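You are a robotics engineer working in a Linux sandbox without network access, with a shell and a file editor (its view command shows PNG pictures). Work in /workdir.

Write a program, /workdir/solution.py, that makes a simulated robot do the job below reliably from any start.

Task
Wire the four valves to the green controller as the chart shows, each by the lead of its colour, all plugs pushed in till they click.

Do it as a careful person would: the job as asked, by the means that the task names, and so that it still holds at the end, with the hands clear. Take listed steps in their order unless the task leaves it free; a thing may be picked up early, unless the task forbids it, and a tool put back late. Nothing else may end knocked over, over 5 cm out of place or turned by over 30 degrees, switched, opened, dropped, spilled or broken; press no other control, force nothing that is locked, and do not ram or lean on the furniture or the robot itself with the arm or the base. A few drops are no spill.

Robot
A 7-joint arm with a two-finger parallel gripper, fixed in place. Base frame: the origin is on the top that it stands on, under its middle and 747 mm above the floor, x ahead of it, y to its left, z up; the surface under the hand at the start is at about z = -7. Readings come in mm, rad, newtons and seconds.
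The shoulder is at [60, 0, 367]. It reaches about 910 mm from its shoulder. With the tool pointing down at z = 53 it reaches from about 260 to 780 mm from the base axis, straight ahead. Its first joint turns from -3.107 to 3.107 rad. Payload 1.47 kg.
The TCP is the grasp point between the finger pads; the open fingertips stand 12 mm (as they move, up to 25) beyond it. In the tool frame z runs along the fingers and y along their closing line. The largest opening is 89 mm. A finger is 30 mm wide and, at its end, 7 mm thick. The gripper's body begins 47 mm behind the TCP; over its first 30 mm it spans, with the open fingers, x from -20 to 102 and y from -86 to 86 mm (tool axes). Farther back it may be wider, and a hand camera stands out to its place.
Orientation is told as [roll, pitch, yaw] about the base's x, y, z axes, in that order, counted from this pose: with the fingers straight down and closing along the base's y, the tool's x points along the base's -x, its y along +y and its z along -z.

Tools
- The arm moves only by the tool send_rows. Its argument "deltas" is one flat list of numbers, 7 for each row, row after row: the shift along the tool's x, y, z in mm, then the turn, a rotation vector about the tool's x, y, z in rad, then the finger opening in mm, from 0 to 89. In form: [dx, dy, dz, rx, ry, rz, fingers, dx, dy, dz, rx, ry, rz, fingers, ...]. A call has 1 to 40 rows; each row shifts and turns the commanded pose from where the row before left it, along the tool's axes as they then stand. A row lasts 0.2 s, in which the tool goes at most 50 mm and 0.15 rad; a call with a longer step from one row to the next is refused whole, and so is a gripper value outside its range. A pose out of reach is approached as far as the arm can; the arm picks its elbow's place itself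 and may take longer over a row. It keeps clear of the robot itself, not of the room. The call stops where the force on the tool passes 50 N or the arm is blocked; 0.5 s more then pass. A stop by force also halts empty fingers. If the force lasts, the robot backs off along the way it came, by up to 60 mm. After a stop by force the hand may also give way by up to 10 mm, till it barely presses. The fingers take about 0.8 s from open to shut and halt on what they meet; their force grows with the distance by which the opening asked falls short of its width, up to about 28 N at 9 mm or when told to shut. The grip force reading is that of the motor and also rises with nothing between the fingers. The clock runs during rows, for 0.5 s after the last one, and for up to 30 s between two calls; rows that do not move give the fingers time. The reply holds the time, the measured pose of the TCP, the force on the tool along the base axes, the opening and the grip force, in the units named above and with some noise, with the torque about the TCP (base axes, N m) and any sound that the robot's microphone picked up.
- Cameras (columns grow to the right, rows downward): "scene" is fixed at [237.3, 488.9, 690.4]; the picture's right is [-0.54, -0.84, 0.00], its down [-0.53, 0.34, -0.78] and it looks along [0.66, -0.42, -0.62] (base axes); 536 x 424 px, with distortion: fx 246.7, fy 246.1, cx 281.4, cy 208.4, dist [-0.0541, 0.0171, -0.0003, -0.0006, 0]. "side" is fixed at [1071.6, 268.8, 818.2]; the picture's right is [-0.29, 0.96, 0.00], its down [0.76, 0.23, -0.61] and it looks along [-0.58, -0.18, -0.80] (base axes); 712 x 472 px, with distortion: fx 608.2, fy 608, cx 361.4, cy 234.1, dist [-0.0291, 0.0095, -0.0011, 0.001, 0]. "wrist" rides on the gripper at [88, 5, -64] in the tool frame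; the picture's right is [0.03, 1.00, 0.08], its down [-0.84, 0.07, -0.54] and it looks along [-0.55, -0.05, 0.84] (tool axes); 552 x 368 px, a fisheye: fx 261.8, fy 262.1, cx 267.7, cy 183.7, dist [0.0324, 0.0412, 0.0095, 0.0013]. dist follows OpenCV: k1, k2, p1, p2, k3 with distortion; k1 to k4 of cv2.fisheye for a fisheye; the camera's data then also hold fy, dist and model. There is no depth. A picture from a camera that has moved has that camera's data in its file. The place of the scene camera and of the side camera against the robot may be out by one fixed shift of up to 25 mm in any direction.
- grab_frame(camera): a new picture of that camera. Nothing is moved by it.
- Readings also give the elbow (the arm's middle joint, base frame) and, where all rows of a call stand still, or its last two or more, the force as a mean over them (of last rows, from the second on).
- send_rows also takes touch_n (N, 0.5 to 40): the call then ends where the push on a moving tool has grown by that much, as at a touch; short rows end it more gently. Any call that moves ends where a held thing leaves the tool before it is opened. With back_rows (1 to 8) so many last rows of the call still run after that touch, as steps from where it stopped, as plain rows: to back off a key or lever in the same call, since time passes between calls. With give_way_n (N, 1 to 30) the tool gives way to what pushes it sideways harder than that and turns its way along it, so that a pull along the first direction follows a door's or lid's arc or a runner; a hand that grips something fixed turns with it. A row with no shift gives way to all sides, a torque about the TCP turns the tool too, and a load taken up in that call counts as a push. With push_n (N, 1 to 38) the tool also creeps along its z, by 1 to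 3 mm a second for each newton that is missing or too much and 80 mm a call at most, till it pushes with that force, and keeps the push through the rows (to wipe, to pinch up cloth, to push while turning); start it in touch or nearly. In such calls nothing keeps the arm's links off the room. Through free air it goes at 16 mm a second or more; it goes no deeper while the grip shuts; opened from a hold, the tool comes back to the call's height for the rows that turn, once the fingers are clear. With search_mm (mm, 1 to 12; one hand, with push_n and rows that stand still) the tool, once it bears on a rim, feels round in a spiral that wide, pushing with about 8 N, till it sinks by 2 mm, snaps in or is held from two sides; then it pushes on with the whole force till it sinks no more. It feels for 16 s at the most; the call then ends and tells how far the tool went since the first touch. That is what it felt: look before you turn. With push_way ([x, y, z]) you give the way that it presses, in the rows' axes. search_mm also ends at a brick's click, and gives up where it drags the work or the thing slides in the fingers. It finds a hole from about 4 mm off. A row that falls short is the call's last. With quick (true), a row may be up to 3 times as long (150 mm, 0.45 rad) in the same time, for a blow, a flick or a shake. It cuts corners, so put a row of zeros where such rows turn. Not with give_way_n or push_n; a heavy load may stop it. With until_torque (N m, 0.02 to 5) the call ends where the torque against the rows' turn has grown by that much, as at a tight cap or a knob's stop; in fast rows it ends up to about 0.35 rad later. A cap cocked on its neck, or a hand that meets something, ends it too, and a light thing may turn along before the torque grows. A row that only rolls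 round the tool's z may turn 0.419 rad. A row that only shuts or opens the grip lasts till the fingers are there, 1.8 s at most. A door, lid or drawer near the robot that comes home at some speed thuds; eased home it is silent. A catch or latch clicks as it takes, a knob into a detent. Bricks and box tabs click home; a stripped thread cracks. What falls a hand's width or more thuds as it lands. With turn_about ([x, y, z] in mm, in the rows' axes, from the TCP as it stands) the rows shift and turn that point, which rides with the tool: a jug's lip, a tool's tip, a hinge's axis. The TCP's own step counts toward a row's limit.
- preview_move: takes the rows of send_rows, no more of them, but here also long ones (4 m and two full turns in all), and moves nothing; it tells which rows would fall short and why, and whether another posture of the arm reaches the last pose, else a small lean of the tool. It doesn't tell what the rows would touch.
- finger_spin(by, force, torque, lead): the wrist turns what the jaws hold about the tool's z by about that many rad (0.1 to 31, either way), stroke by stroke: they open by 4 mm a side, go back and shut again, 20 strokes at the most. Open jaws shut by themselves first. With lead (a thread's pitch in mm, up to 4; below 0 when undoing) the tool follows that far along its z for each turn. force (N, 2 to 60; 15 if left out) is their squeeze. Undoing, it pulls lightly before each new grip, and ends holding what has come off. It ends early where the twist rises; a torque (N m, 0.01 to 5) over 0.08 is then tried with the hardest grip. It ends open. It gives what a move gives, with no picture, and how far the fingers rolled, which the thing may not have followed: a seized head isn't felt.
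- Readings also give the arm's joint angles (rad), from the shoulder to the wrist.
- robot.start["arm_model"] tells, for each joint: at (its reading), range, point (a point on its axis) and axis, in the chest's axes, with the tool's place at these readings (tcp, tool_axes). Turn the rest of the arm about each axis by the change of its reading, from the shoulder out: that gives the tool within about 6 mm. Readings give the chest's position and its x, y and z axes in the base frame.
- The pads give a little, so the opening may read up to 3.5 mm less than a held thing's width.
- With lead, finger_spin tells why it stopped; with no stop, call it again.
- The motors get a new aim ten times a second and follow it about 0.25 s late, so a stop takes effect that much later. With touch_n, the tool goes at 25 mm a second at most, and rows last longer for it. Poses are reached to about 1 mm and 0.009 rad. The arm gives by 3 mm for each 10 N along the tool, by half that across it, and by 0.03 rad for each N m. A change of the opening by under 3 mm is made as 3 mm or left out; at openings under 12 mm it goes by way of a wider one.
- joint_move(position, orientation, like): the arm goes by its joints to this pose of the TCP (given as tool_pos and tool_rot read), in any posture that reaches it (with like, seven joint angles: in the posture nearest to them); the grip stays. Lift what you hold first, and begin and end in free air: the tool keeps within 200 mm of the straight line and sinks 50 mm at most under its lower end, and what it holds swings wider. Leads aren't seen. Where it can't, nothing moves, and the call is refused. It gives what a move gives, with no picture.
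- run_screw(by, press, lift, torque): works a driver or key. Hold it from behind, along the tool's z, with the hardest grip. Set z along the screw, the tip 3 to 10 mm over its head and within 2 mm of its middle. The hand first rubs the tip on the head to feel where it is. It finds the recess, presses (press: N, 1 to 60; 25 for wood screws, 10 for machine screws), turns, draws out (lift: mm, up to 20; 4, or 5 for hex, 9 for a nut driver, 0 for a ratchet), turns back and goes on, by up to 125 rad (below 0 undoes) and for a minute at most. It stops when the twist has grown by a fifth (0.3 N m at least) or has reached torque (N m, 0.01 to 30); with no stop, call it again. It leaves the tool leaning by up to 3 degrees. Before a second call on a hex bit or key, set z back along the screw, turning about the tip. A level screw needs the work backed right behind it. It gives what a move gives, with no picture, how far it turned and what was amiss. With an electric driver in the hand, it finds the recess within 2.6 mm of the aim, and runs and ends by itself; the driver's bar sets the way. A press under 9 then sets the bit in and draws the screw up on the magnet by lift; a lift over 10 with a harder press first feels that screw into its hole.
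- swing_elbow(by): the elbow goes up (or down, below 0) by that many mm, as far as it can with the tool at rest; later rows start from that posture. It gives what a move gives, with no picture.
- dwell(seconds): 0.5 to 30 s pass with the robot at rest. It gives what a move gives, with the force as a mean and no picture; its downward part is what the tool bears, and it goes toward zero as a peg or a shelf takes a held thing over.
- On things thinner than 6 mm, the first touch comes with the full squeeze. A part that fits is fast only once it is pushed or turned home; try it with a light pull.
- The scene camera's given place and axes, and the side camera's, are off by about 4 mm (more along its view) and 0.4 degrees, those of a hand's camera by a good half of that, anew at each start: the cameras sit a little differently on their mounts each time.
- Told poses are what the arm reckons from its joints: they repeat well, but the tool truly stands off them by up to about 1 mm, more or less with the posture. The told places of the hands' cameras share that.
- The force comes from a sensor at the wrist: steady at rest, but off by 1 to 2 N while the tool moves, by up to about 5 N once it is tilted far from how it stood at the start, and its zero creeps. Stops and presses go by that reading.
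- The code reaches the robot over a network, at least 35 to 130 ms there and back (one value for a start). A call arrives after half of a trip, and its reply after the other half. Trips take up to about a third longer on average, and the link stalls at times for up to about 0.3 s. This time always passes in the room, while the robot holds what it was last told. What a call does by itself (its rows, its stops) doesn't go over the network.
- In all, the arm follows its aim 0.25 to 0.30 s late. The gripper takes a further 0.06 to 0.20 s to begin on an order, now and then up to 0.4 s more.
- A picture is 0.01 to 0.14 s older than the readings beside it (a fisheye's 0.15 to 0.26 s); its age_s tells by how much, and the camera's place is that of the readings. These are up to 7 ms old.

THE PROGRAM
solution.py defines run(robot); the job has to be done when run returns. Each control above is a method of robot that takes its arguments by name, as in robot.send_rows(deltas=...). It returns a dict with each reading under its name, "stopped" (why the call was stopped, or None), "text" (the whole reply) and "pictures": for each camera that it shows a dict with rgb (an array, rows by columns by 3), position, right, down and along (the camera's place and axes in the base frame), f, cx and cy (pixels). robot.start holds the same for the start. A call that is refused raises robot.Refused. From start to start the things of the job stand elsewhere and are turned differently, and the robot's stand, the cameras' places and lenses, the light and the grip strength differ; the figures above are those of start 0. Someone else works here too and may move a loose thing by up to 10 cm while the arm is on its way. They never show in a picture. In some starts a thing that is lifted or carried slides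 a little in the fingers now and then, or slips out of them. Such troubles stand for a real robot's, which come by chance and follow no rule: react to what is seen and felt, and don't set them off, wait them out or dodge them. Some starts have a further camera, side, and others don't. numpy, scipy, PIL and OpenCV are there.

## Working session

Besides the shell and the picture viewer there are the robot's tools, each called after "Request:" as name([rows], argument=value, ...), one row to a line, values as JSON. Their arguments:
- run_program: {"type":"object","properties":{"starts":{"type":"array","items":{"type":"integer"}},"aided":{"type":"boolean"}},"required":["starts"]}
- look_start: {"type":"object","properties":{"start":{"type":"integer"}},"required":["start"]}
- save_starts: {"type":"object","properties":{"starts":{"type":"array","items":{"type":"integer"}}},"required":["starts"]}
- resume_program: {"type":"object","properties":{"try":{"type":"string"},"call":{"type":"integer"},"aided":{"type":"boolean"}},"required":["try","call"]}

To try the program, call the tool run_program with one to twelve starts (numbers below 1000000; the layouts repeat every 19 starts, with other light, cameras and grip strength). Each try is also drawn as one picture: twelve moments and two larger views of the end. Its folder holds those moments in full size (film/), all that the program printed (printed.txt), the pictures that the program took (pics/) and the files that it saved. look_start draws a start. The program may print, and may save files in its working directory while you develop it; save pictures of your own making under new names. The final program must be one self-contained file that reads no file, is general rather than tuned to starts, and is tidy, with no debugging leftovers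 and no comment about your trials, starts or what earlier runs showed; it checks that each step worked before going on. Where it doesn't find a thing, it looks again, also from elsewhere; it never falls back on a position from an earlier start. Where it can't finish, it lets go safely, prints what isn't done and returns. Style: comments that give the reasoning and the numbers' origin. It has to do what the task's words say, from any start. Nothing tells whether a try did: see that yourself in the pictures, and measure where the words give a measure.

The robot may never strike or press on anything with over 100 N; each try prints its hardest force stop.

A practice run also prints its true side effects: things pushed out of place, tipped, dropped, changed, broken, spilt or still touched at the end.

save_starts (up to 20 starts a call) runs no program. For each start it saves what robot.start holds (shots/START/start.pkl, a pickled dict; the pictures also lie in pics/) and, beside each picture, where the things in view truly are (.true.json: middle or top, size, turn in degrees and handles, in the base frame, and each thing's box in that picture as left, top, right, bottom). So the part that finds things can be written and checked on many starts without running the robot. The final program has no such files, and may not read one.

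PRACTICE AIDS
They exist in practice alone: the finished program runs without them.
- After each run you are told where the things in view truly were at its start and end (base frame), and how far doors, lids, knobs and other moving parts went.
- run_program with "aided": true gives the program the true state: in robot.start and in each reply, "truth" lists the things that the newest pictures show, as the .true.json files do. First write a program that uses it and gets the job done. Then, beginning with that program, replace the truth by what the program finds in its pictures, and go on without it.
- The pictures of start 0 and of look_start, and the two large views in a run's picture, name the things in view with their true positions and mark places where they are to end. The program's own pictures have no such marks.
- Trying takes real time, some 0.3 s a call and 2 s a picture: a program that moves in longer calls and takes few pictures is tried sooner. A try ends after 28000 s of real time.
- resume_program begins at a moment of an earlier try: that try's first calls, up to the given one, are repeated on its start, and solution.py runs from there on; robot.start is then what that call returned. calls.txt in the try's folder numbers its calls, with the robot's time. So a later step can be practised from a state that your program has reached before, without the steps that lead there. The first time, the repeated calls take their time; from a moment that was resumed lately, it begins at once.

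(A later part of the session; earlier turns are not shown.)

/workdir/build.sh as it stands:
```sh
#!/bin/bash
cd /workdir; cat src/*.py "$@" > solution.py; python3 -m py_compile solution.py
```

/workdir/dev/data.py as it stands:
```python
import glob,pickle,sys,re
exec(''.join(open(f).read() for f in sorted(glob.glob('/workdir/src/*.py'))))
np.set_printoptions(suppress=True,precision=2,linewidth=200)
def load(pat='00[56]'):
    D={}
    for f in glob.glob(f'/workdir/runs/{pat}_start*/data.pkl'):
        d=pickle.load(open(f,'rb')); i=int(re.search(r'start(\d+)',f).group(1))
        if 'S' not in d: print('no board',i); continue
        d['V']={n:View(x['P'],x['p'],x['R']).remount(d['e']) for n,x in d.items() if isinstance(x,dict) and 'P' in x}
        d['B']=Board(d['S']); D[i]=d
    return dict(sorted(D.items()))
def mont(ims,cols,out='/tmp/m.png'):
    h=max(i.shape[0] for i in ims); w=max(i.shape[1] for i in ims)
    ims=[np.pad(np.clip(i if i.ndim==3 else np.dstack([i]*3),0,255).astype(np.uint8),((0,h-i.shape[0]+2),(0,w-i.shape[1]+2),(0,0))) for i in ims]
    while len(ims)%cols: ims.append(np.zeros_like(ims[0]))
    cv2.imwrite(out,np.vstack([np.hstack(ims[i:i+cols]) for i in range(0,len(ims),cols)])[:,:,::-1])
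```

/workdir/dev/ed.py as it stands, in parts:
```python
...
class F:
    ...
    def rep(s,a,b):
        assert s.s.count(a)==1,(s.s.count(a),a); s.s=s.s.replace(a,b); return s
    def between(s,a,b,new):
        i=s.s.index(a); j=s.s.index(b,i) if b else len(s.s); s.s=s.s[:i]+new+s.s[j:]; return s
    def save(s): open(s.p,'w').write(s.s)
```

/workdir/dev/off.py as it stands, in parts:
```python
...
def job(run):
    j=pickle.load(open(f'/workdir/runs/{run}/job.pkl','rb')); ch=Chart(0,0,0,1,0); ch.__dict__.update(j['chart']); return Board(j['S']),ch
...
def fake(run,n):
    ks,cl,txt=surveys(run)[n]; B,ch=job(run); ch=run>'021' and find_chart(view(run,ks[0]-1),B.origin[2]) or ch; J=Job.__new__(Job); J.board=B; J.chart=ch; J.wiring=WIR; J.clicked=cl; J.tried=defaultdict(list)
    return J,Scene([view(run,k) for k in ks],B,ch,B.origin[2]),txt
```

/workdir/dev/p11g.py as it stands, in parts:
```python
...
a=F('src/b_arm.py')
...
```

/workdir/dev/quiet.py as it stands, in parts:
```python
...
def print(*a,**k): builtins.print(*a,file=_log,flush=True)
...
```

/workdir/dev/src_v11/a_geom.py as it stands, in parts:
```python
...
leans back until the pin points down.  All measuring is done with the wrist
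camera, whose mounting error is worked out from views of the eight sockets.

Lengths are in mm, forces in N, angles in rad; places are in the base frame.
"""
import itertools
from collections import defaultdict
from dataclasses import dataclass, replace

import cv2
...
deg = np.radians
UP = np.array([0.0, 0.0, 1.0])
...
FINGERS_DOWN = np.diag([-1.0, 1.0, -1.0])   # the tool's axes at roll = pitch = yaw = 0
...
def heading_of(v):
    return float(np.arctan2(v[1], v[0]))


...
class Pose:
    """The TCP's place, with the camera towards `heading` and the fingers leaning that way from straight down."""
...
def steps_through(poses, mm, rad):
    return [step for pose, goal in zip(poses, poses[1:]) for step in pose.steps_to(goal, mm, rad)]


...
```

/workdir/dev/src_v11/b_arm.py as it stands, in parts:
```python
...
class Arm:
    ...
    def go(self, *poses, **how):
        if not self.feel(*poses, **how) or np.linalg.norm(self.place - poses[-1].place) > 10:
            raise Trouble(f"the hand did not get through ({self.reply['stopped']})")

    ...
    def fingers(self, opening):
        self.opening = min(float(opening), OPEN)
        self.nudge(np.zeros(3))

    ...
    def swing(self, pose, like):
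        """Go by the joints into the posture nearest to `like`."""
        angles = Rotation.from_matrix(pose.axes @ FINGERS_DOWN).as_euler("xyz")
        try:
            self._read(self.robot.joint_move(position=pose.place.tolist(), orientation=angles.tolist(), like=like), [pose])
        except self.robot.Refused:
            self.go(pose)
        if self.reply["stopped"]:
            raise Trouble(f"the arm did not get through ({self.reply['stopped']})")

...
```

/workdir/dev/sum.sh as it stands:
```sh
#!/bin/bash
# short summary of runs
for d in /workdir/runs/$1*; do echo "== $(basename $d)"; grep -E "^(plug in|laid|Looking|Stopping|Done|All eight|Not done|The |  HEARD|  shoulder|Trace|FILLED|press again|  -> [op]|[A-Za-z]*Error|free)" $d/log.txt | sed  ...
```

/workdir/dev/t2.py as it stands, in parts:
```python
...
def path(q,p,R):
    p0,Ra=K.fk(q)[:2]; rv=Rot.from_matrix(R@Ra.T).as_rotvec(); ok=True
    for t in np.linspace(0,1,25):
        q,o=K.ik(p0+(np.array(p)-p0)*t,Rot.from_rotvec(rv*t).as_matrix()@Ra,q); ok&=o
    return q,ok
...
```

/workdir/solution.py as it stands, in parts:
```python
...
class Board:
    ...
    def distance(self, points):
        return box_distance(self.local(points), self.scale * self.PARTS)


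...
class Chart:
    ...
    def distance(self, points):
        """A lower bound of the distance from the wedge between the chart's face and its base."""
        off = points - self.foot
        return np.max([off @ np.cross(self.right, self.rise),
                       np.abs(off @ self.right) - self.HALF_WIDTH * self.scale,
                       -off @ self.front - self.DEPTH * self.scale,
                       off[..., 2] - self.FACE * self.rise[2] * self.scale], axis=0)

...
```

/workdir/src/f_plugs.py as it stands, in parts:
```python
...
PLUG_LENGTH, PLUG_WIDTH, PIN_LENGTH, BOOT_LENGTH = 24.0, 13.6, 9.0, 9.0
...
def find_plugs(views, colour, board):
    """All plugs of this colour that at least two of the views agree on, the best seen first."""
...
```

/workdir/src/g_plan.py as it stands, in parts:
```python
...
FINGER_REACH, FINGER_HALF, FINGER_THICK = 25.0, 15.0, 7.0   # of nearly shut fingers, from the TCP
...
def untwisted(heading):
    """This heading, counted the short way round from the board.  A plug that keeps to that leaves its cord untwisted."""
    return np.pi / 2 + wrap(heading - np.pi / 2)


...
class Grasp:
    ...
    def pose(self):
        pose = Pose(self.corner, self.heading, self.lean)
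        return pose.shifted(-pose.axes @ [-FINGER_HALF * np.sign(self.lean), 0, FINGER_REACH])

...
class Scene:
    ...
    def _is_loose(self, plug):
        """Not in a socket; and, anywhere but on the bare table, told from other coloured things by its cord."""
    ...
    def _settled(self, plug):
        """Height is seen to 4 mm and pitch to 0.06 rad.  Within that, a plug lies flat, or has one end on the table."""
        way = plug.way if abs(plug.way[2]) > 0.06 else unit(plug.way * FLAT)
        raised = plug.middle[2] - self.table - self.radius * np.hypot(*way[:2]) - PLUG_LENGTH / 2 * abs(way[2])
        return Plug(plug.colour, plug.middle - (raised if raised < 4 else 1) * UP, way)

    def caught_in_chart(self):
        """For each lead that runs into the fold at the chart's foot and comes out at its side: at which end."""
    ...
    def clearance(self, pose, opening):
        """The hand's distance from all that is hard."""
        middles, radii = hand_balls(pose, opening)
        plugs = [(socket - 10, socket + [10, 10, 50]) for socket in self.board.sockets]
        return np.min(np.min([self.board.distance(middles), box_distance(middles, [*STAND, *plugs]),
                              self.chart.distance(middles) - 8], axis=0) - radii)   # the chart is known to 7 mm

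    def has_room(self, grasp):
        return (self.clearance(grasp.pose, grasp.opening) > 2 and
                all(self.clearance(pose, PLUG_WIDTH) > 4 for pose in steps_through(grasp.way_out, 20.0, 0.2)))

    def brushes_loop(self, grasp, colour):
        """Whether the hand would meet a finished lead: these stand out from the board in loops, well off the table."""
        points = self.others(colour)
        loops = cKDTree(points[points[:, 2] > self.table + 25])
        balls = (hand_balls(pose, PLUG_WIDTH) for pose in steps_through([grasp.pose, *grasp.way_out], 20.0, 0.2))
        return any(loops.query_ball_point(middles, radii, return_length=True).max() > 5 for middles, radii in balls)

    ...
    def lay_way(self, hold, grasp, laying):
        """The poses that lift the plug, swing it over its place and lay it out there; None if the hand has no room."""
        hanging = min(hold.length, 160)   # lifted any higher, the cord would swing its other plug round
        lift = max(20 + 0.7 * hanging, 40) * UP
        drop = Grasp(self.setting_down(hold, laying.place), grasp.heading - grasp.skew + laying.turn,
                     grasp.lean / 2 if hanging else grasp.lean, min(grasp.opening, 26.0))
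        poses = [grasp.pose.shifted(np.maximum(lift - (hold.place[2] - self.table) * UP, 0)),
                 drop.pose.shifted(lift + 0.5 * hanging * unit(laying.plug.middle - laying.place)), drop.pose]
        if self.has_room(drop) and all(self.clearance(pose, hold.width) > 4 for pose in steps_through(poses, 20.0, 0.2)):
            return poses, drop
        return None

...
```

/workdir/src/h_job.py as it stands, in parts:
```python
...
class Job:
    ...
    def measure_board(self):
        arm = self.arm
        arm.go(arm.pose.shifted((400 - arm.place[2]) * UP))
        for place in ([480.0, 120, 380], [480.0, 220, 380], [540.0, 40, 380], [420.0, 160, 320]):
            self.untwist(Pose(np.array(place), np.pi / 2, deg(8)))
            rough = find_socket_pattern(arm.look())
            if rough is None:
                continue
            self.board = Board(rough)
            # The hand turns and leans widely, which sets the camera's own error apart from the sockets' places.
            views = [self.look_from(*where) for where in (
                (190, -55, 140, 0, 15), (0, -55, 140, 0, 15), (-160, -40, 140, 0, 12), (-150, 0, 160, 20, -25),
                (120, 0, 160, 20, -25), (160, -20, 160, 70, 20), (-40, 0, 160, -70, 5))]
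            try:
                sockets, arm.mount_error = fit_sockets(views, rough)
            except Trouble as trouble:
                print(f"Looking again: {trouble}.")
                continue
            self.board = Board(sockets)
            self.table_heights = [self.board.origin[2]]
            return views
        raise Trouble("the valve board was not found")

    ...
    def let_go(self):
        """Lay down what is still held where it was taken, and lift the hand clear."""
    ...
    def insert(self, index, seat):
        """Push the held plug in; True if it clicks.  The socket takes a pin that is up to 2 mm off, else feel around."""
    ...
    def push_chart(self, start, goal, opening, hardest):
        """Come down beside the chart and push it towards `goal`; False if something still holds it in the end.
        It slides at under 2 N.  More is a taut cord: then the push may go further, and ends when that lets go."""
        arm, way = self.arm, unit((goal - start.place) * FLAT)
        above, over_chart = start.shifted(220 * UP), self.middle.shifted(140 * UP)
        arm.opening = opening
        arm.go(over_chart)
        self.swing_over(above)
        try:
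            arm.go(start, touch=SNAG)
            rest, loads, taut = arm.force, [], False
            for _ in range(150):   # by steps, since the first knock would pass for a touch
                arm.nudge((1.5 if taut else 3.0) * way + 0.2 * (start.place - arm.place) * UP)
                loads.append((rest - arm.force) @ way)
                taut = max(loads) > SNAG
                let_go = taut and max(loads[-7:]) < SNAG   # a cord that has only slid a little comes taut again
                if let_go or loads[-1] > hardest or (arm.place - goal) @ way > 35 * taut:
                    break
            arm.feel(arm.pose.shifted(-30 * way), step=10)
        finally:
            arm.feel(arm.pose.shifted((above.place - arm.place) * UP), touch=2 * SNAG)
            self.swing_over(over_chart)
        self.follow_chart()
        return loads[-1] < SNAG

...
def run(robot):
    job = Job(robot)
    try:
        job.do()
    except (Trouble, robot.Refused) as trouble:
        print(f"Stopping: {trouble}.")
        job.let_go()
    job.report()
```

```bash
cd /workdir; dev/sum.sh 049; python3 dev/laystat.py 049; cat > dev/laylist.py <<'E'
import glob,re,os,sys
import numpy as np
for d in sorted(glob.glob(f'/workdir/runs/{sys.argv[1]}*')):
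    B=open(d+'/log.txt').read().split('SURVEY')[1:]; r=os.path.basename(d)[9:]
    for i,b in enumerate(B[:-1]):
        if 'laid out' not in b: continue
        c=re.findall(r'lay\? (\w+)',b.split('approach')[0])[-1]; L=[eval(re.search(r'loose (.*)',x).group(1))[c[0]] for x in (b,B[i+1])]
        m=re.search(r'approach \[([^\]]*)\] \[([^\]]*)\]',b); ap=np.array(m.group(1).split(),float); to=np.array(re.search(r'laid out \[([^\]]*)\]',b).group(1).split(),float)
        p=min(L[0],key=lambda p:np.linalg.norm(np.array(p[:3])-ap),default=(0,0,0,0)); q=min(L[1],key=lambda p:np.linalg.norm(np.array(p[:3])-to),default=(0,0,0,0))
        ok=bool(re.search('plug in '+c,B[i+1]))
        if len(sys.argv)>2 or not ok: print(f"{r}:{i} {c[0]}{len(L[0])} {p} L{np.linalg.norm(np.array(p[:2])-ap[:2]):.0f} [{' '.join(m.group(2).replace('.','').split())}] to {to[:2].astype(int).tolist()} is {q} {'ok' if ok else ''}".replace(', ',','))
E
python3 dev/laylist.py 049 all
```

```text
== 049_start213
free: CAUGHT {'blue': -1}|+y3|lay|+y0|lay|+g6|!0.0 not the green lead alone.|!LEFT|+r5|lay*2|+r1|+g2|+b7|free: chart [33. 85. 0.] 108|free: chart [-111. -109. 0.] 101|free: push [685. -13. 28.] [ 580. -151.] 30.0 True call 734 594,-132,|press again 7|shoulder|lay|+b4|F|free: chart [80. 21. 0.] 101|free: push [ 145. -342. 163.] [ 240. -323.] 0.0 True call 937 243,-32|Done|
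== 049_start34
lay|+y0|lay|+y3|+r1|+r5|+b4|+b7|lay*2|+g6|rim*2|+g2|F|Done|
== 049_start85
+r1|+r5|+g2|+g6|+y0|lay|+y3|lay|+b7|+b4|F|Done|
== 049_start87
lay|+g6|lay|+g2|+y3|+y0|+r5|+r1|lay|+b4|+b7|F|Done|
plug 9 then plugged 0.78 err [1. 7.]
near small 3 then plugged 0.67 err [ 9. 37.]
mid small 1 then plugged 1.0 err [23. 23.]
drag 1 then plugged 1.0 err [5. 5.]
[]
213:1 y1 (232,23,0,159) L0 [-21 -25] to [261,-81] is (261,-80,0,179) ok
213:3 g2 (162,25,0,-174) L81 [120 25] to [261,-81] is (284,-77,0,81) ok
213:8 r1 (262,-42,0,171) L0 [-9 0] to [264,-22] is (263,-22,0,168) 
213:9 r1 (263,-22,0,168) L0 [-12 0] to [264,-22] is (261,-23,0,169) ok
213:13 b1 (785,-167,1,-4) L0 [-4 25] to [742,-85] is (742,-86,0,3) ok
34:0 r2 (812,47,-1,53) L63 [47 25] to [747,-45] is (752,-1,-2,71) 
34:2 y1 (647,15,-2,-11) L0 [-11 0] to [667,-47] is (668,-43,-2,0) ok
34:8 g2 (808,-72,-2,-37) L0 [-37 25] to [747,-45] is (764,-52,-2,-15) 
34:9 g2 (319,-108,-2,-104) L0 [76 0] to [307,-74] is (304,-74,-2,-158) ok
85:5 y1 (665,68,-2,-1) L0 [-1 0] to [638,15] is (639,15,-2,7) ok
85:7 b2 (194,-150,-2,-171) L246 [194 25] to [274,-91] is (269,-89,-2,-167) ok
87:0 g2 (808,-150,5,17) L48 [7 25] to [741,-120] is (741,-129,6,-18) ok
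87:2 g1 (260,7,5,180) L49 [178 0] to [339,-120] is (339,-119,5,178) ok
87:8 b2 (302,-157,5,129) L0 [129 0] to [299,-116] is (298,-115,5,170) ok
```

```bash
cd /workdir && grep -vE '^   push|in hand|\[v' runs/049_start213/log.txt | awk '/plug in green 6/{f=1} f{print} /plug in red 1/{exit}' | cut -c1-190; grep -n -B4 -A4 "left the tool" runs/049_start213/trace.txt | sed 's/ q \[[^]]*\]//' | cut -c1-150; cd dev; python3 plot.py 3 049_start213:5,6,7
```

```text
plug in green 6 [ 633. -120.    0.] [ 625. -116.   -7.] [-26.  50.] 27 1
  approach [ 625. -116.   -7.] [-26.  50.] 27 1
  closed [ 626. -116.   -7.] [-27.  50.] 27 1 -0.3 14.8
  -> home
SURVEY call 278 t 514.5 [0, 3, 6]
  loose {'r': [(306, -52, 0, 179), (848, -105, 0, -5)], 'y': [], 'g': [(363, -98, 1, -161)], 'b': [(332, -87, 0, -177), (869, -145, 0, 7)]}
lay? green 3 True
  approach [363. -98.  -0.] [199.  25.] 26 -1
  closed [363. -98.  -0.] [199.  25.] 26 -1 6.0 0.0
Looking again: the fingers closed to 0.0 mm, which is not the green lead alone.
SURVEY call 309 t 574.1 [0, 3, 6]
  loose {'r': [(848, -105, 0, -6), (306, -52, 0, 178)], 'y': [], 'g': [(363, -99, 0, -161)], 'b': [(330, -87, 0, -176), (869, -146, 0, 7)]}
lay? green 3 True
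  approach [363. -99.  -0.] [199.  25.] 26 -1
  closed [363. -99.  -0.] [199.  25.] 26 -1 0.1 13.9
Looking again: the hand did not get through (stopped in row 3: the held thing left the tool; the commanded pose is now the measured one).
SURVEY call 342 t 640.8 [0, 3, 6]
  loose {'r': [(306, -51, 1, -179), (848, -105, 0, -6)], 'y': [], 'g': [(280, -74, 0, -156)], 'b': [(332, -89, 0, -170), (869, -145, 0, 7)]}
plug in red 5 [ 848. -105.    0.] [ 842. -105.   -7.] [-6. 57.] 27 1
  approach [ 842. -105.   -7.] [-6. 57.] 27 1
  closed [ 841. -105.   -7.] [-6. 57.] 27 1 0.3 14.8
  -> home
SURVEY call 402 t 753.7 [0, 3, 5, 6]
  loose {'r': [(262, -42, 0, 171)], 'y': [], 'g': [(280, -73, 0, -154)], 'b': [(333, -89, 3, -168), (869, -146, 0, 7)]}
lay? red 6 True
  approach [262. -42.  -0.] [-9.  0.] 26 1
  closed [262. -42.  -0.] [-9.  0.] 26 1 -2.6 14.8
laid out [264. -22.  -0.]
SURVEY call 437 t 823.6 [0, 3, 5, 6]
  loose {'r': [(263, -22, 0, 168)], 'y': [], 'g': [(281, -73, 0, -155)], 'b': [(331, -89, 2, -172), (869, -145, 0, 8)]}
lay? red 6 True
  approach [263. -22.  -0.] [-12.   0.] 26 1
  closed [263. -22.  -0.] [-12.   0.] 26 1 -3.0 14.8
laid out [264. -22.  -0.]
SURVEY call 472 t 890.4 [0, 3, 5, 6]
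  loose {'r': [(261, -23, 0, 169)], 'y': [], 'g': [(281, -73, 0, -154)], 'b': [(331, -90, 3, -173), (869, -146, 0, 7)]}
plug in red 1 [261. -23.  -0.] [267. -24.  -7.] [169.  57.] 27 -1
275-331 610.5 [ 361.1 -100.5   29.7] [199.  25.] F [-0.02  0.43  0.13] w 26.0 None 
276-332 612.1 [ 361.1 -100.5   29.6] [199.  25.] F [-0.2   0.48  0.01] w 13.9 None 
277-333 614.4 [ 359.6 -100.3   61.4] [200.  25.] F [-0.11  0.21 -0.1 ] w 13.9 None 
278-334 619.6 [258.6 -81.2  65. ] [177.  25.] F [ 0.09  0.33 -0.48] w 13.9 None 
279:335 622.0 [258.3 -81.6  45.1] [177.  25.] F [ 0.19  0.39 -0.02] w 0.0 stopped in row 3: the held thing left the tool; the commanded pose is now th
280-336 623.6 [258.3 -81.6  45.1] [177.  25.] F [0.1  0.39 0.15] w 16.0 None 
281-337 631.7 [ 330.  -111.   200.1] [177.   0.] F [ 0.13  0.34 -0.11] w 16.0 None 
282-338 635.4 [574.6 -26.4 242.9] [87.  0.] F [ 0.31  0.21 -0.07] w 88.7 None 
283-339 637.2 [574.8 -26.8 243.3] [87.  0.] F [ 0.1  0.1 -0.1] w 88.7 None 
```

View /tmp/m.png

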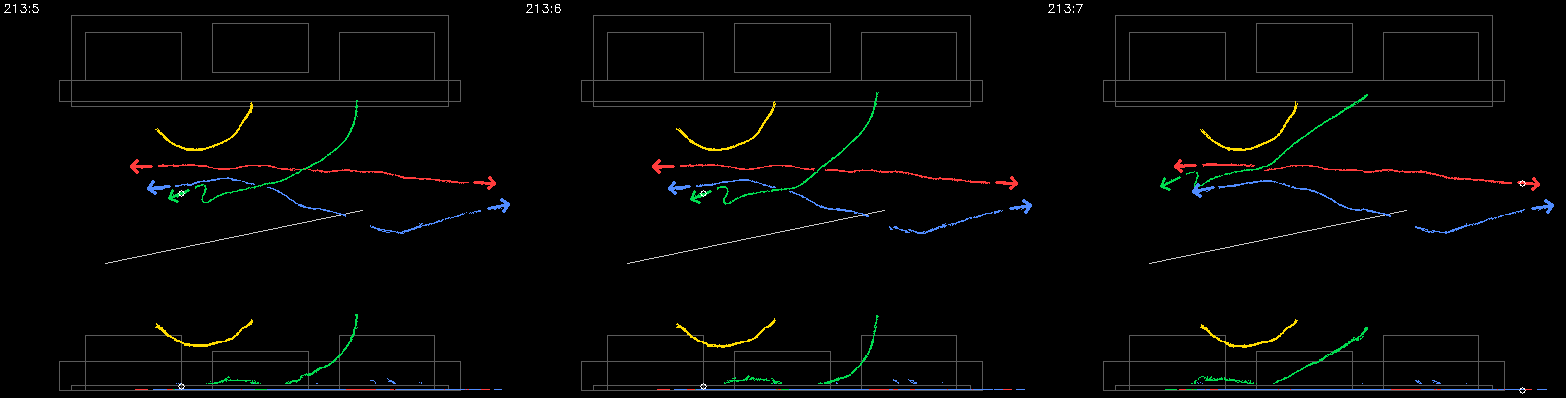

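```bash
cd /workdir && grep -l Traceback runs/*/log.txt runs/*/printed.txt 2>/dev/null | tr '\n' ' '; cat src/c_board.py src/d_colour.py src/e_chart.py; sed -n 30,133p src/f_plugs.py
```

```text
runs/008_start0/log.txt runs/008_start16/log.txt runs/008_start8/log.txt runs/045_start4/log.txt # ------------------------------------------------------------------- board

# The sockets as measured in wrist pictures: along the row, towards the labels, above the
# table.  The outer four are on the valves, the inner four on the controller.  This is only
# the pattern that is searched for; each socket is then measured by itself.
SOCKET_PATTERN = np.array([[-231, -4.6, 81.5], [-148, -4.6, 81.5], [-50, 0, 57.6], [-16.7, 0, 57.6],
                           [16.7, 0, 57.6], [50, 0, 57.6], [148, -4.6, 81.5], [231, -4.6, 81.5]])
VALVES, STATIONS = [0, 1, 6, 7], [2, 3, 4, 5]
EAST, NORTH = level(0.0), level(np.pi / 2)


def hole_contrast(grey, mm):
    """How much darker each pixel is than the darkest part of a ring 7 mm around it (holes are 6 mm wide)."""
    radius = round(7 / mm)
    ring = cv2.circle(np.zeros((2 * radius + 1,) * 2, np.uint8), (radius, radius), radius, 1)
    smooth = cv2.GaussianBlur(grey, (0, 0), 1 / mm)
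    return cv2.erode(smooth, ring) - smooth


def find_socket_pattern(view):
    """Rough places of the eight sockets from one picture, or None.  The table is near z = 0."""
    top = SOCKET_PATTERN[0, 2]
    points = grid(top * UP, EAST, NORTH, np.arange(50.0, 950), np.arange(-450.0, 450))
    contrast = hole_contrast(view.sample(points).mean(2), 1.0)
    peaks = (contrast == cv2.dilate(contrast, np.ones((9, 9)))) & (contrast > 8)
    holes = points[peaks][np.argsort(-contrast[peaks])[:250]]
    if len(holes) < 7:
        return None
    tree = cKDTree(view.pixel(holes))
    best, best_miss = None, 14.0   # pixels over all eight, of which one hidden socket takes 5
    for first, last in itertools.permutations(holes, 2):
        scale = np.linalg.norm(last - first) / np.ptp(SOCKET_PATTERN[:, 0])
        if not 0.85 < scale < 1.15:
            continue
        along = unit(last - first)
        frame = np.array([along, np.cross(UP, along), UP])
        sockets = first + scale * (SOCKET_PATTERN - SOCKET_PATTERN[0]) @ frame
        miss = np.minimum(tree.query(view.pixel(sockets))[0], 5.0).sum()
        # The controller's top is pale on the labels' side of the row and dark green on the other.
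        pale, dark = (view.sample(sockets[None, STATIONS] + side * 22 * frame[1]).mean() for side in (0.5, -1))
        if miss < best_miss and pale > dark:
            best, best_miss = sockets, miss
    return best


def find_hole(view, near, reach):
    """The pixel of the middle of a socket's hole within `reach` of a point, or None."""
    steps = np.arange(-reach - 8, reach + 8.1, 0.5)
    points = grid(near, EAST, NORTH, steps, steps)
    if not view.shows(near, 15):
        return None
    grey = view.sample(points).mean(2)
    contrast = hole_contrast(grey, 0.5) * (np.linalg.norm(points - near, axis=2) < reach)
    depth = contrast.max()
    if depth < 12:   # grey levels; the grain stays under this
        return None
    middle = points[np.unravel_index(contrast.argmax(), contrast.shape)]
    for _ in range(3):
        radius = np.linalg.norm(points - middle, axis=2)
        around = np.median(grey[(radius > 5.5) & (radius < 7.5)])
        weight = np.clip(around - grey - 0.3 * depth, 1e-6, 0.4 * depth) * (radius < 5.5)
        middle = np.tensordot(weight, points) / weight.sum()
    return view.pixel(middle)


def fit_sockets(views, rough):
    """The sockets and the camera's mounting error that agree best with all views."""
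    sockets, error = rough, np.zeros(6)
    told_within = np.r_[[2.5] * 3, [0.004] * 3]   # stated accuracy of the hand camera's pose

    def misses(values):
        for view in views:
            view.remount(values[24:])
        seen = [(view.pixel(values[3 * i:3 * i + 3]) - pixel) / 0.5 for view, i, pixel in sightings]
        return np.r_[np.ravel(seen), values[24:] / told_within]

    for reach in (13.0, 6.0, 3.0):   # the first stays under half the distance of two stations
        sightings = [(view, i, find_hole(view.remount(error), socket, reach))
                     for view in views for i, socket in enumerate(sockets)]
        sightings = [s for s in sightings if s[2] is not None]
        if np.bincount([i for _, i, _ in sightings], minlength=8).min() < 2:
            raise Trouble("a socket was not seen from two sides")
        fit = least_squares(misses, np.r_[sockets.ravel(), error], loss="soft_l1", f_scale=2.0,
                            x_scale=np.r_[np.ones(24), told_within])
        sockets, error = fit.x[:24].reshape(8, 3), fit.x[24:]
    if np.median(np.abs(misses(fit.x))) > 1.5:
        raise Trouble("the views of the sockets disagree")
    return sockets, error


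class Board:
    """The valve board.  Its own axes run along the row, towards the labels, and up from the table."""

    # Boxes round the plate, the pipe, the controller and the two pairs of valves, as measured in wrist pictures.
    PARTS = np.array([[(-282, -85, 0), (282, 51, 8)], [(-300, -78, 0), (300, -46, 44)], [(-72, -35, 0), (72, 39, 58)],
                      [(-261, -46, 0), (-118, 26, 82)], [(118, -46, 0), (261, 26, 82)]])

    def __init__(self, sockets):
        self.sockets = sockets
        self.along = unit((sockets[7] - sockets[0]) * [1, 1, 0])
        self.outward = np.cross(UP, self.along)
        self.frame = np.array([self.along, self.outward, UP])
        self.heading = heading_of(self.outward)
        self.scale = np.linalg.norm(sockets[7] - sockets[0]) / np.ptp(SOCKET_PATTERN[:, 0])
        self.origin = (sockets - self.scale * SOCKET_PATTERN @ self.frame).mean(0)

    def point(self, along, outward, up):
        return self.origin + np.array([along, outward, up]) @ self.frame

    def local(self, points):
        return (points - self.origin) @ self.frame.T

    def distance(self, points):
        return box_distance(self.local(points), self.scale * self.PARTS)


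# ----------------------------------------------------------------- colours

# Hue in degrees of each lead once the picture's cast is taken out, and how far it may stray.
HUES = {"red": (0, 22), "yellow": (47, 18), "green": (138, 35), "blue": (222, 25)}
CORD_COLOUR, PLUG_COLOUR = 0.14, 0.3   # least saturations: a thin cord is paled by the blur


def balanced(rgb):
    """The picture with the table's grey as (1, 1, 1): the table fills most of its brighter half."""
    grey = rgb.mean(2)
    return rgb / np.median(rgb[grey >= np.median(grey)], axis=0).astype(np.float32)


def colour_strengths(rgb):
    """For each lead colour, the saturation of the pixels that have its hue; and the brightness of all."""
    hue, saturation, value = cv2.split(cv2.cvtColor(cv2.GaussianBlur(balanced(rgb), (0, 0), 0.6), cv2.COLOR_RGB2HSV))
    # Saturation is the same in light and shade, but near black it is mere grain.
    strength = saturation * np.minimum(value / 0.3, 1)
    return {colour: strength * (np.abs((hue - middle + 180) % 360 - 180) < spread)
            for colour, (middle, spread) in HUES.items()}, value


def blobs(mask, least):
    """The pixels (column, row) of each connected part of a mask that has at least so many."""
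    count, labels, stats, _ = cv2.connectedComponentsWithStats(mask.astype(np.uint8))
    return [np.argwhere(labels == i)[:, ::-1] for i in range(1, count) if stats[i, cv2.CC_STAT_AREA] >= least]


# ------------------------------------------------------------------- chart

class Chart:
    """The wiring chart.  Its proportions were measured in wrist pictures, for a width of 400 mm."""

    HALF_WIDTH, FACE, DEPTH, SLOPE = 200.0, 293.0, 186.0, deg(60)
    ROWS = (37.5, 86.3, 135.0, 183.7)   # the coloured bars, up the face from its foot
    BAR = (-119.3, 61.5)                # their ends, to the reader's right of the middle
    NUMBER, NAME = (-163.0, -123.0), (67.0, 179.0)   # the boxes at their ends, centred 9 mm higher

    def __init__(self, x, y, heading, scale, table):
        self.foot = np.array([x, y, table])
        self.scale = scale
        self.front = level(heading)
        self.right = np.cross(UP, self.front)
        self.rise = UP * np.sin(self.SLOPE) - self.front * np.cos(self.SLOPE)
        self.middle = self.foot - self.DEPTH / 2 * scale * self.front   # of its base
        self.colours = ()

    def face(self, rights, rises):
        return grid(self.foot, self.right * self.scale, self.rise * self.scale,
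                    np.asarray(rights, float), np.asarray(rises, float))

    def distance(self, points):
        """A lower bound of the distance from the wedge between the chart's face and its base."""
        off = points - self.foot
        return np.max([off @ np.cross(self.right, self.rise),
                       np.abs(off @ self.right) - self.HALF_WIDTH * self.scale,
                       -off @ self.front - self.DEPTH * self.scale,
                       off[..., 2] - self.FACE * self.rise[2] * self.scale], axis=0)

    def corner(self, side):
        """An end of the foot: -1 is at the reader's left, 1 at the right."""
        return self.foot + side * self.HALF_WIDTH * self.scale * self.right

    def on_side(self, side):
        """The point of a side edge that lies over the middle of the base."""
        return self.corner(side) + self.DEPTH / 2 / np.cos(self.SLOPE) * self.scale * self.rise

    def still_there(self, view):
        """Whether the lowest bar shows from end to end where it was."""
        bar = self.face(np.linspace(self.BAR[0] + 15, self.BAR[1] - 15, 10), self.ROWS[0] + np.arange(-4, 5, 2))
        return view.sample(bar, view.colours[self.colours[0]]).max(0).min() > PLUG_COLOUR

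    def blank_out(self, view):
        """Take the chart's colours out of a view, so that they do not pass for leads."""
        face = view.pixel(self.face(np.linspace(-180, 100, 12), np.linspace(15, self.FACE, 12))).astype(np.int32)
        rim = np.vstack([face[0], face[:, -1], face[-1, ::-1], face[::-1, 0]])
        for strength in view.colours.values():
            cv2.fillPoly(strength, [rim], 0)


def find_chart(view, table):
    """The chart, from the ends of its four coloured bars in one picture, or None."""
    candidates = []
    for colour, strength in view.colours.items():
        bars = []
        for pixels in sorted(blobs(strength * view.brightness > 0.27, 60), key=len)[-4:]:
            middle = pixels.mean(0)
            way = np.linalg.svd(pixels - middle, full_matrices=False)[2][0]
            run = (pixels - middle) @ way
            ends = middle + np.outer([run.min(), run.max()], way)
            rays = view.ray(ends)
            bars.append((rays[:, 2].sum(), colour, ends if np.cross(*rays)[2] < 0 else ends[::-1]))
        candidates.append(bars)

    def misses(values, ends):
        return (view.pixel(Chart(*values, table).face(Chart.BAR, Chart.ROWS)) - ends).ravel()

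    guesses = []
    for bars in itertools.product(*candidates):
        _, colours, ends = zip(*sorted(bars, key=lambda bar: bar[0]))   # the lowest first
        left, right = view.at_height(ends[0], table + Chart.ROWS[0] * np.sin(Chart.SLOPE))
        heading = heading_of(right - left) - np.pi / 2
        foot = left - Chart(0, 0, heading, 1, table).face(Chart.BAR, Chart.ROWS)[0, 0]
        values = [foot[0], foot[1], heading, 1.0]
        guesses.append((np.abs(misses(values, np.array(ends))).mean(), values, colours, np.array(ends)))
    for _, values, colours, ends in sorted(guesses, key=lambda guess: guess[0])[:3]:
        fit = least_squares(misses, values, args=(ends,), x_scale=[100, 100, 1, 1], loss="soft_l1")
        if np.percentile(np.abs(fit.fun), 80) < 3 and 0.8 < fit.x[3] < 1.25:
            chart = Chart(*fit.x, table)
            chart.colours = colours
            return chart
    return None


def lettering(patch):
    """The dark print in a grey patch, cut to its box and brought to a common size, or None."""
    paper = cv2.morphologyEx(patch, cv2.MORPH_CLOSE, np.ones((21, 21)))   # wider than any stroke
    ink = paper - patch
    parts = [part for part in blobs(ink > 0.45 * np.percentile(ink, 97), 40)
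             if part.min() > 0 and np.all(part.max(0) < np.array(patch.shape[::-1]) - 1) and np.ptp(part[:, 1]) > 10]
    if not parts:
        return None
    (left, top), (right, bottom) = np.vstack(parts).min(0), np.vstack(parts).max(0)
    ink = cv2.resize(ink[top:bottom + 1, left:right + 1], (64, 20), interpolation=cv2.INTER_AREA)
    ink = cv2.GaussianBlur(ink, (0, 0), 0.8).ravel()
    return unit(ink - ink.mean())


def pair_up(printed, labelled):
    """For each lettering on the chart, the index of the label (seen in several views) that is most like it."""
    likeness = np.array([[max([a @ b for b in seen if a is not None and b is not None], default=0.0)
                          for seen in labelled] for a in printed])
    rows, labels = linear_sum_assignment(-likeness)
    # The same text correlates at over 0.9, different ones at under 0.7.  Three sure pairs settle the fourth.
    if np.sort(likeness[rows, labels])[1] < 0.8:
        raise Trouble("the chart's print does not match the labels")
    return labels


def read_wiring(chart, chart_view, board, board_views):
    """For each colour, the two sockets (their indices) that its row of the chart names."""
    def on_chart(span, sign):
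        return [lettering(sign * chart_view.sample(chart.face(np.arange(*span, 0.5),
                                                              row + np.arange(27.5, -10, -0.5))).mean(2))
                for row in chart.ROWS]

    def on_board(index, half_width, outward, height):
        points = grid(board.point(*(SOCKET_PATTERN[index] * [1, 0, 0] + height * UP) * board.scale),
                      -board.along * board.scale, board.outward * board.scale,
                      np.arange(-half_width, half_width, 0.4), np.arange(*outward, 0.4))
        return [lettering(view.sample(points).mean(2)) for view in board_views if view.shows(points).all()]

    # Names lie on the plate in front of the valves, numbers on the controller in front of its sockets.
    valves = pair_up(on_chart(chart.NAME, 1), [on_board(i, 33, (28, 49), 8) for i in VALVES])
    stations = pair_up(on_chart(chart.NUMBER, -1), [on_board(i, 14, (12, 40), 58) for i in STATIONS])
    return {colour: sorted([VALVES[valve], STATIONS[station]])
            for colour, valve, station in zip(chart.colours, valves, stations)}




def outline_at(view, colour, point):
    """The outline of the thick coloured thing that is seen at this point, or None."""
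    mm, ray = 0.5, unit(point - view.origin)
    steps = np.arange(-32, 32.1, mm)
    across = unit(np.cross(view.axes[:, 1], ray))
    points = grid(point, across, np.cross(ray, across), steps, steps)   # square on, so that nothing is skewed
    strength = view.sample(points, view.colours[colour])
    near = np.linalg.norm(points - point, axis=2) < 6
    full = np.percentile(strength[near], 75)
    if full < PLUG_COLOUR:
        return None
    # Closing bridges a gleam or a cord that lies across; opening takes cords away.
    mask = cv2.morphologyEx((strength > 0.4 * full).astype(np.uint8), cv2.MORPH_CLOSE, disc(3 / mm))
    labels = cv2.connectedComponents(cv2.morphologyEx(mask, cv2.MORPH_OPEN, disc(4.5 / mm)))[1]
    if not labels[near].any():
        return None
    body = points[labels == np.bincount(labels[near])[1:].argmax() + 1]
    if not view.shows(body).all() or np.linalg.norm(body - point, axis=1).max() > 31:
        return None
    middle = body.mean(0)
    ways = np.linalg.svd(body - middle, full_matrices=False)[2]
    length, width = np.ptp(body @ ways[:2].T, axis=0) / np.linalg.norm(middle - view.origin)
    return Outline(view, body, unit(middle - view.origin), ways[0], length, width)


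def outlines_in(view, colour, table):
    """The outlines of all things of this colour that are thicker than two cords and not cut short by a finger."""
    mask = cv2.morphologyEx((view.colours[colour] > PLUG_COLOUR).astype(np.uint8), cv2.MORPH_CLOSE, disc(2))
    depth = cv2.distanceTransform(mask, cv2.DIST_L2, 5)
    found = []
    for pixels in blobs((depth == cv2.dilate(depth, disc(6))) & (depth > 2), 1):
        pixel = pixels[len(pixels) // 2]
        point = view.at_height(pixel, table + PLUG_WIDTH / 2)
        half_width = depth[pixel[1], pixel[0]] * np.linalg.norm(point - view.origin) / view.focal[0]
        if view.ray(pixel)[2] < -0.4 and CORD_WIDTH < half_width < 1.5 * PLUG_WIDTH:
            outline = outline_at(view, colour, point)
            if outline and all(np.linalg.norm(outline.ray - other.ray) > outline.width / 2 for other in found):
                found.append(outline)
    fingers = view.open_fingers()
    return [outline for outline in found if not view.sample(outline.body[None], fingers).any()]


def plug_from(colour, middle, outlines):
    """The plug whose axis lies along all these outlines."""
    # Each outline puts the axis into a plane; a round one tells little.  In doubt the plug lies level.
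    planes = [np.cross(o.ray, o.way) * (o.length / o.width - 1) for o in outlines] + [0.12 * UP]
    way = np.linalg.svd(np.array(planes))[2][2]

    def cord_side(sign):
        """The boot is black and the cord goes on behind it; ahead of the pin there is neither."""
        side = unit(np.cross(way, outlines[0].ray))
        boot = grid(middle, side, sign * way, np.arange(-1.0, 2), PLUG_LENGTH / 2 + np.arange(3.0, BOOT_LENGTH + 1))
        cord = grid(middle, side, sign * way, np.arange(-6.0, 7), PLUG_LENGTH / 2 + BOOT_LENGTH + np.arange(3.0, 12))
        return sum(np.minimum(o.view.sample(cord, o.view.colours[colour]).max(1) / CORD_COLOUR, 1).mean()
                   - 2 * o.view.sample(boot).mean() / np.median(o.view.rgb) for o in outlines)

    return Plug(colour, middle, way if cord_side(-1) > cord_side(1) else -way)


def find_plugs(views, colour, board):
    """All plugs of this colour that at least two of the views agree on, the best seen first."""
    table, width = board.origin[2], PLUG_WIDTH * board.scale
    outlines = [outline for view in views for outline in outlines_in(view, colour, table)]

    def agreeing(point):
        ranges = [np.linalg.norm(point - o.view.origin) for o in outlines]
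        return [o for o, far in zip(outlines, ranges)
                if np.linalg.norm(o.view.origin + far * o.ray - point) < 3.5
                and 0.75 < o.width * far / width < 1.6 and o.length * far / width < 2.5]

    plugs = []
    while True:
        points = [meet([a.view.origin, b.view.origin], [a.ray, b.ray])
                  for a, b in itertools.combinations(outlines, 2) if a.view is not b.view]
        group = max((agreeing(point) for point in points if table < point[2] < table + 160), key=len, default=[])
        if len(group) < 2:
            return plugs
        middle = meet([o.view.origin for o in group], [o.ray for o in group])
        # Among many views, two rays may cross by chance, but hardly just on the table.
        if len(group) + (middle[2] < table + width) > len(views) / 4:
            plugs.append(plug_from(colour, middle, group))
        outlines = [o for o in outlines if np.linalg.norm(np.cross(o.ray, middle - o.view.origin)) > width / 2]


def face_ahead(view, plug, radius):
    """How far ahead of its supposed middle a plug's face is seen, or None.  The face is lit even between the fingers."""
    side = unit(np.cross(plug.way, view.origin - plug.middle))
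    ahead = np.arange(-6.0, 30, 0.25)
    top = grid(plug.middle + radius * np.cross(side, plug.way), side, plug.way, np.arange(-4.0, 4.1), ahead)
    strength = ndimage.gaussian_filter1d(np.median(view.sample(top, view.colours[plug.colour]), axis=1), 2)
    fall = strength[:-12] - strength[12:]
    return ahead[fall.argmax() + 6] if fall.max() > PLUG_COLOUR / 2 else None


def cord_hides_pin(view, plug):
    """Whether another lead crosses in front of a plug's pin.  Where one passes behind it, the grey pin breaks its colour."""
    side = unit(np.cross(plug.way, view.origin - plug.middle))
    pin = grid(plug.middle, plug.way, side, PLUG_LENGTH / 2 + np.arange(1.5, PIN_LENGTH), np.arange(-3.0, 4))
    return any(view.sample(pin, view.colours[other]).max(1).min() > 1.5 * PLUG_COLOUR
               for other in COLOURS if other != plug.colour)
```

```bash
cd /workdir/dev && cat > caught_all.py <<'E'
from off import *
import os
from multiprocessing import Pool
def one(run):
    try:
        J,sc,t=fake(run,0); return int(run[9:])%19,run,sc.caught_in_chart()
    except Exception as e: return None
R=[os.path.basename(d) for d in sorted(glob.glob('/workdir/runs/0*')) if os.path.exists(d+'/job.pkl') and int(os.path.basename(d)[9:].split('_')[0])%19!=4]
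with Pool(2) as p: out=[o for o in p.map(one,R) if o]
for L in range(19): print(L,sum(o[0]==L for o in out),[(o[1],o[2]) for o in out if o[0]==L and o[2]],end='; ')
E
time python3 caught_all.py; cd ..; ./build.sh; awk 'length>120{print FILENAME": "length": "$0}' src/*.py
```

```text
0 4 []; 1 2 []; 2 2 []; 3 3 []; 4 0 []; 5 3 []; 6 3 []; 7 2 []; 8 3 []; 9 6 []; 10 4 []; 11 5 []; 12 5 []; 13 4 []; 14 4 []; 15 1 []; 16 2 []; 17 2 []; 18 2 []; src/b_arm.py: 123:             self._read(self.robot.joint_move(position=pose.place.tolist(), orientation=angles.tolist(), like=like), [pose])
src/f_plugs.py: 121:     """How far ahead of its supposed middle a plug's face is seen, or None.  The face is lit even between the fingers."""
src/f_plugs.py: 125:     """Whether another lead crosses in front of a plug's pin.  Where one passes behind it, the grey pin breaks its colour."""
src/g_plan.py: 121:     side += [(x, pad + y, z, r) for x in (-7, 7) for y, z, r in ((8, -5, 6), (11, -21, 9), (26, -36, 10), (38, -46, 12))]
src/g_plan.py: 121:     """This heading, counted the short way round from the board.  A plug that keeps to that leaves its cord untwisted."""
src/g_plan.py: 124:             self.cords[colour] = cord[board.distance(cord) > 4] if colour == "green" else cord   # the board is partly green
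src/g_plan.py: 127:             self.loose[colour] = [self._settled(plug) for plug in find_plugs(views, colour, board) if self._is_loose(plug)][:2]
src/g_plan.py: 124:         return Grasp(plug.middle - back * plug.way - self.radius * UP, untwisted(heading_of(plug.way)), lean, opening, side)
src/g_plan.py: 122:         """Grasps across the lead, with the camera at either side.  Leaning ones reach further, skew ones round things."""
src/g_plan.py: 121:         if self.has_room(drop) and all(self.clearance(pose, hold.width) > 4 for pose in steps_through(poses, 20.0, 0.2)):
src/g_plan.py: 121:     """Whether the cord would tug at its seated end, from which it rises straight for 40 mm.  60 mm are kept to spare."""
src/h_job.py: 121:         """Push the held plug in; True if it clicks.  The socket takes a pin that is up to 2 mm off, else feel around."""
src/h_job.py: 121:         """A pin in its socket lets the hand follow a sideways shift by a fifth.  A loose one must not be let go here."""
src/h_job.py: 125:         return max(self.wiring[colour], key=lambda index: self.caught[colour] * self.chart.right @ self.board.sockets[index])
src/h_job.py: 124:         """Freeing a cord shifts the chart sideways.  Pushed over the middle of its base, it slides back without turning."""
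src/h_job.py: 121:                 start = Pose(edge - (FINGER_HALF + 20) * inward, untwisted(heading_of(inward) - side * deg(25)), deg(35))
src/h_job.py: 121:             return [(plug, min(sockets, key=lambda i: np.linalg.norm(board.sockets[i] - plug.middle))) for plug in plugs]
real	0m29.319s
user	0m52.113s
sys	0m1.149s
```

```bash
cd /workdir/dev && cat > /tmp/e.py <<'E'
import sys; sys.path.insert(0,'/workdir/dev')
from ed import *
F('src/a_geom.py').rep('''from collections import defaultdict
''','''from collections import defaultdict
from contextlib import suppress
''').rep('''camera, whose mounting error is worked out from views of the eight sockets.
''','''camera, whose mounting error is worked out from views of the eight sockets.

The job goes in rounds.  Each looks at the leads afresh and does one thing:
it plugs in a plug, or it moves one that cannot be taken as it lies.  So a
slip, or a lead that someone has moved, costs no more than a round.
''').save()
F('src/b_arm.py').rep('''        angles = Rotation.from_matrix(pose.axes @ FINGERS_DOWN).as_euler("xyz")
''','''        angles = Rotation.from_matrix(pose.axes @ FINGERS_DOWN).as_euler("xyz").tolist()
''').rep('orientation=angles.tolist()','orientation=angles').save()
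F('src/f_plugs.py').rep('"""How far ahead of its supposed middle a plug\'s face is seen, or None.  The face is lit even between the fingers."""','"""How far ahead of its supposed middle a plug\'s face is seen, or None.  It is lit even between the fingers."""').rep('''"""Whether another lead crosses in front of a plug's pin.  Where one passes behind it, the grey pin breaks its colour."""''','''"""Whether another lead crosses in front of a plug's pin.  Behind it, the grey pin would break its colour."""''').save()
g=F('src/g_plan.py')
g.rep('''    side += [(x, pad + y, z, r) for x in (-7, 7) for y, z, r in ((8, -5, 6), (11, -21, 9), (26, -36, 10), (38, -46, 12))]
''','''    side += [(x, pad + y, z, r) for x in (-7, 7)
             for y, z, r in ((8, -5, 6), (11, -21, 9), (26, -36, 10), (38, -46, 12))]
''')
g.rep('"""This heading, counted the short way round from the board.  A plug that keeps to that leaves its cord untwisted."""','"""This heading, counted the short way round from the board.  A plug that keeps to that does not twist its cord."""')
g.rep('''            self.cords[colour] = cord[board.distance(cord) > 4] if colour == "green" else cord   # the board is partly green
            self.loose[colour] = [self._settled(plug) for plug in find_plugs(views, colour, board) if self._is_loose(plug)][:2]
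''','''            # The controller is green too.
            self.cords[colour] = cord[board.distance(cord) > 4] if colour == "green" else cord
            plugs = filter(self._is_loose, find_plugs(views, colour, board))
            self.loose[colour] = [self._settled(plug) for plug in plugs][:2]
''')
g.rep('''        return Grasp(plug.middle - back * plug.way - self.radius * UP, untwisted(heading_of(plug.way)), lean, opening, side)
''','''        corner = plug.middle - back * plug.way - self.radius * UP
        return Grasp(corner, untwisted(heading_of(plug.way)), lean, opening, side)
''')
g.rep('"""Grasps across the lead, with the camera at either side.  Leaning ones reach further, skew ones round things."""','"""Grasps across the lead, the camera at either side.  Leaning ones reach further, skew ones round things."""')
g.rep('''        if self.has_room(drop) and all(self.clearance(pose, hold.width) > 4 for pose in steps_through(poses, 20.0, 0.2)):
            return poses, drop
        return None
''','''        return (poses, drop) if self.has_room(drop) and self.is_clear(poses, hold.width) else None
''')
g.between('    def has_room(self, grasp):','    def brushes_loop','''    def is_clear(self, way, opening):
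        return all(self.clearance(pose, opening) > 4 for pose in steps_through(way, 20.0, 0.2))

    def has_room(self, grasp):
        return self.clearance(grasp.pose, grasp.opening) > 2 and self.is_clear(grasp.way_out, PLUG_WIDTH)

''')
g.rep('"""Whether the cord would tug at its seated end, from which it rises straight for 40 mm.  60 mm are kept to spare."""','"""Whether the cord would tug at its seated end, from which it rises straight for 40 mm; 60 mm are to spare."""')
g.rep('"""The poses that lift the plug, swing it over its place and lay it out there; None if the hand has no room."""','"""Poses that lift the plug and swing it over its place, and the grasp it is let go from; None without room."""')
g.save()
h=F('src/h_job.py')
h.rep('"""Push the held plug in; True if it clicks.  The socket takes a pin that is up to 2 mm off, else feel around."""','"""Push the held plug in; True if it clicks.  The socket takes a pin up to 2 mm off, else feel around."""')
h.rep('"""A pin in its socket lets the hand follow a sideways shift by a fifth.  A loose one must not be let go here."""','"""A pin in its socket lets the hand follow a sideways shift by a fifth.  A loose one must not be let go."""')
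h.rep('''        return max(self.wiring[colour], key=lambda index: self.caught[colour] * self.chart.right @ self.board.sockets[index])
''','''        out = self.caught[colour] * self.chart.right
        return max(self.wiring[colour], key=lambda index: out @ self.board.sockets[index])
''')
h.rep('"""Freeing a cord shifts the chart sideways.  Pushed over the middle of its base, it slides back without turning."""','"""Freeing a cord shifts the chart sideways.  Pushed over the middle of its base, it slides back unturned."""')
h.rep('''                start = Pose(edge - (FINGER_HALF + 20) * inward, untwisted(heading_of(inward) - side * deg(25)), deg(35))
''','''                heading = untwisted(heading_of(inward) - side * deg(25))
                start = Pose(edge - (FINGER_HALF + 20) * inward, heading, deg(35))
''')
h.rep('''            return [(plug, min(sockets, key=lambda i: np.linalg.norm(board.sockets[i] - plug.middle))) for plug in plugs]
''','''            return [(plug, min(sockets, key=lambda index: np.linalg.norm(board.sockets[index] - plug.middle)))
                    for plug in plugs]
''')
h.rep('let_go = taut and','freed = taut and').rep('if let_go or loads','if freed or loads')
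h.rep('''                print(f"Looking again: {trouble}.")
                self.let_go()
''','''                print(f"Looking again: {trouble}.")
                with suppress(Trouble):
                    self.let_go()
''')
h.rep('''        job.let_go()
''','''        with suppress(Trouble, robot.Refused):
            job.let_go()
''')
h.save()
E
python3 /tmp/e.py; cd ..; awk 'length>120{print FILENAME": "length": "$0}' src/*.py; ./build.sh; python3 - <<'E'
import re,ast
s=open('/workdir/solution.py').read(); t=ast.parse(s)
names=set()
for n in ast.walk(t):
    if isinstance(n,(ast.FunctionDef,ast.ClassDef)): names.add(n.name)
    if isinstance(n,ast.Name) and isinstance(n.ctx,ast.Store): names.add(n.id)
    if isinstance(n,ast.Attribute) and isinstance(n.ctx,ast.Store): names.add(n.attr)
    if isinstance(n,ast.alias): names.add(n.asname or n.name)
print([n for n in names if len(re.findall(r'\b'+n+r'\b',s))<2])
for f in ast.walk(t):
    if isinstance(f,ast.FunctionDef):
        st={n.id for n in ast.walk(f) if isinstance(n,ast.Name) and isinstance(n.ctx,ast.Store)}|{a.arg for a in f.args.args}
        ld={n.id for n in ast.walk(f) if isinstance(n,ast.Name) and isinstance(n.ctx,ast.Load)}
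        if st-ld-{'_','self'}: print(f.name,st-ld)
E
cp -r src dev/src_v12; ./build.sh dev/quiet.py dev/debug.py; python3 -c "print([(s,s%19) for s in (57,39,40,60,62,63,45,65)])"
```

```text
[]
[(57, 0), (39, 1), (40, 2), (60, 3), (62, 5), (63, 6), (45, 7), (65, 8)]
```

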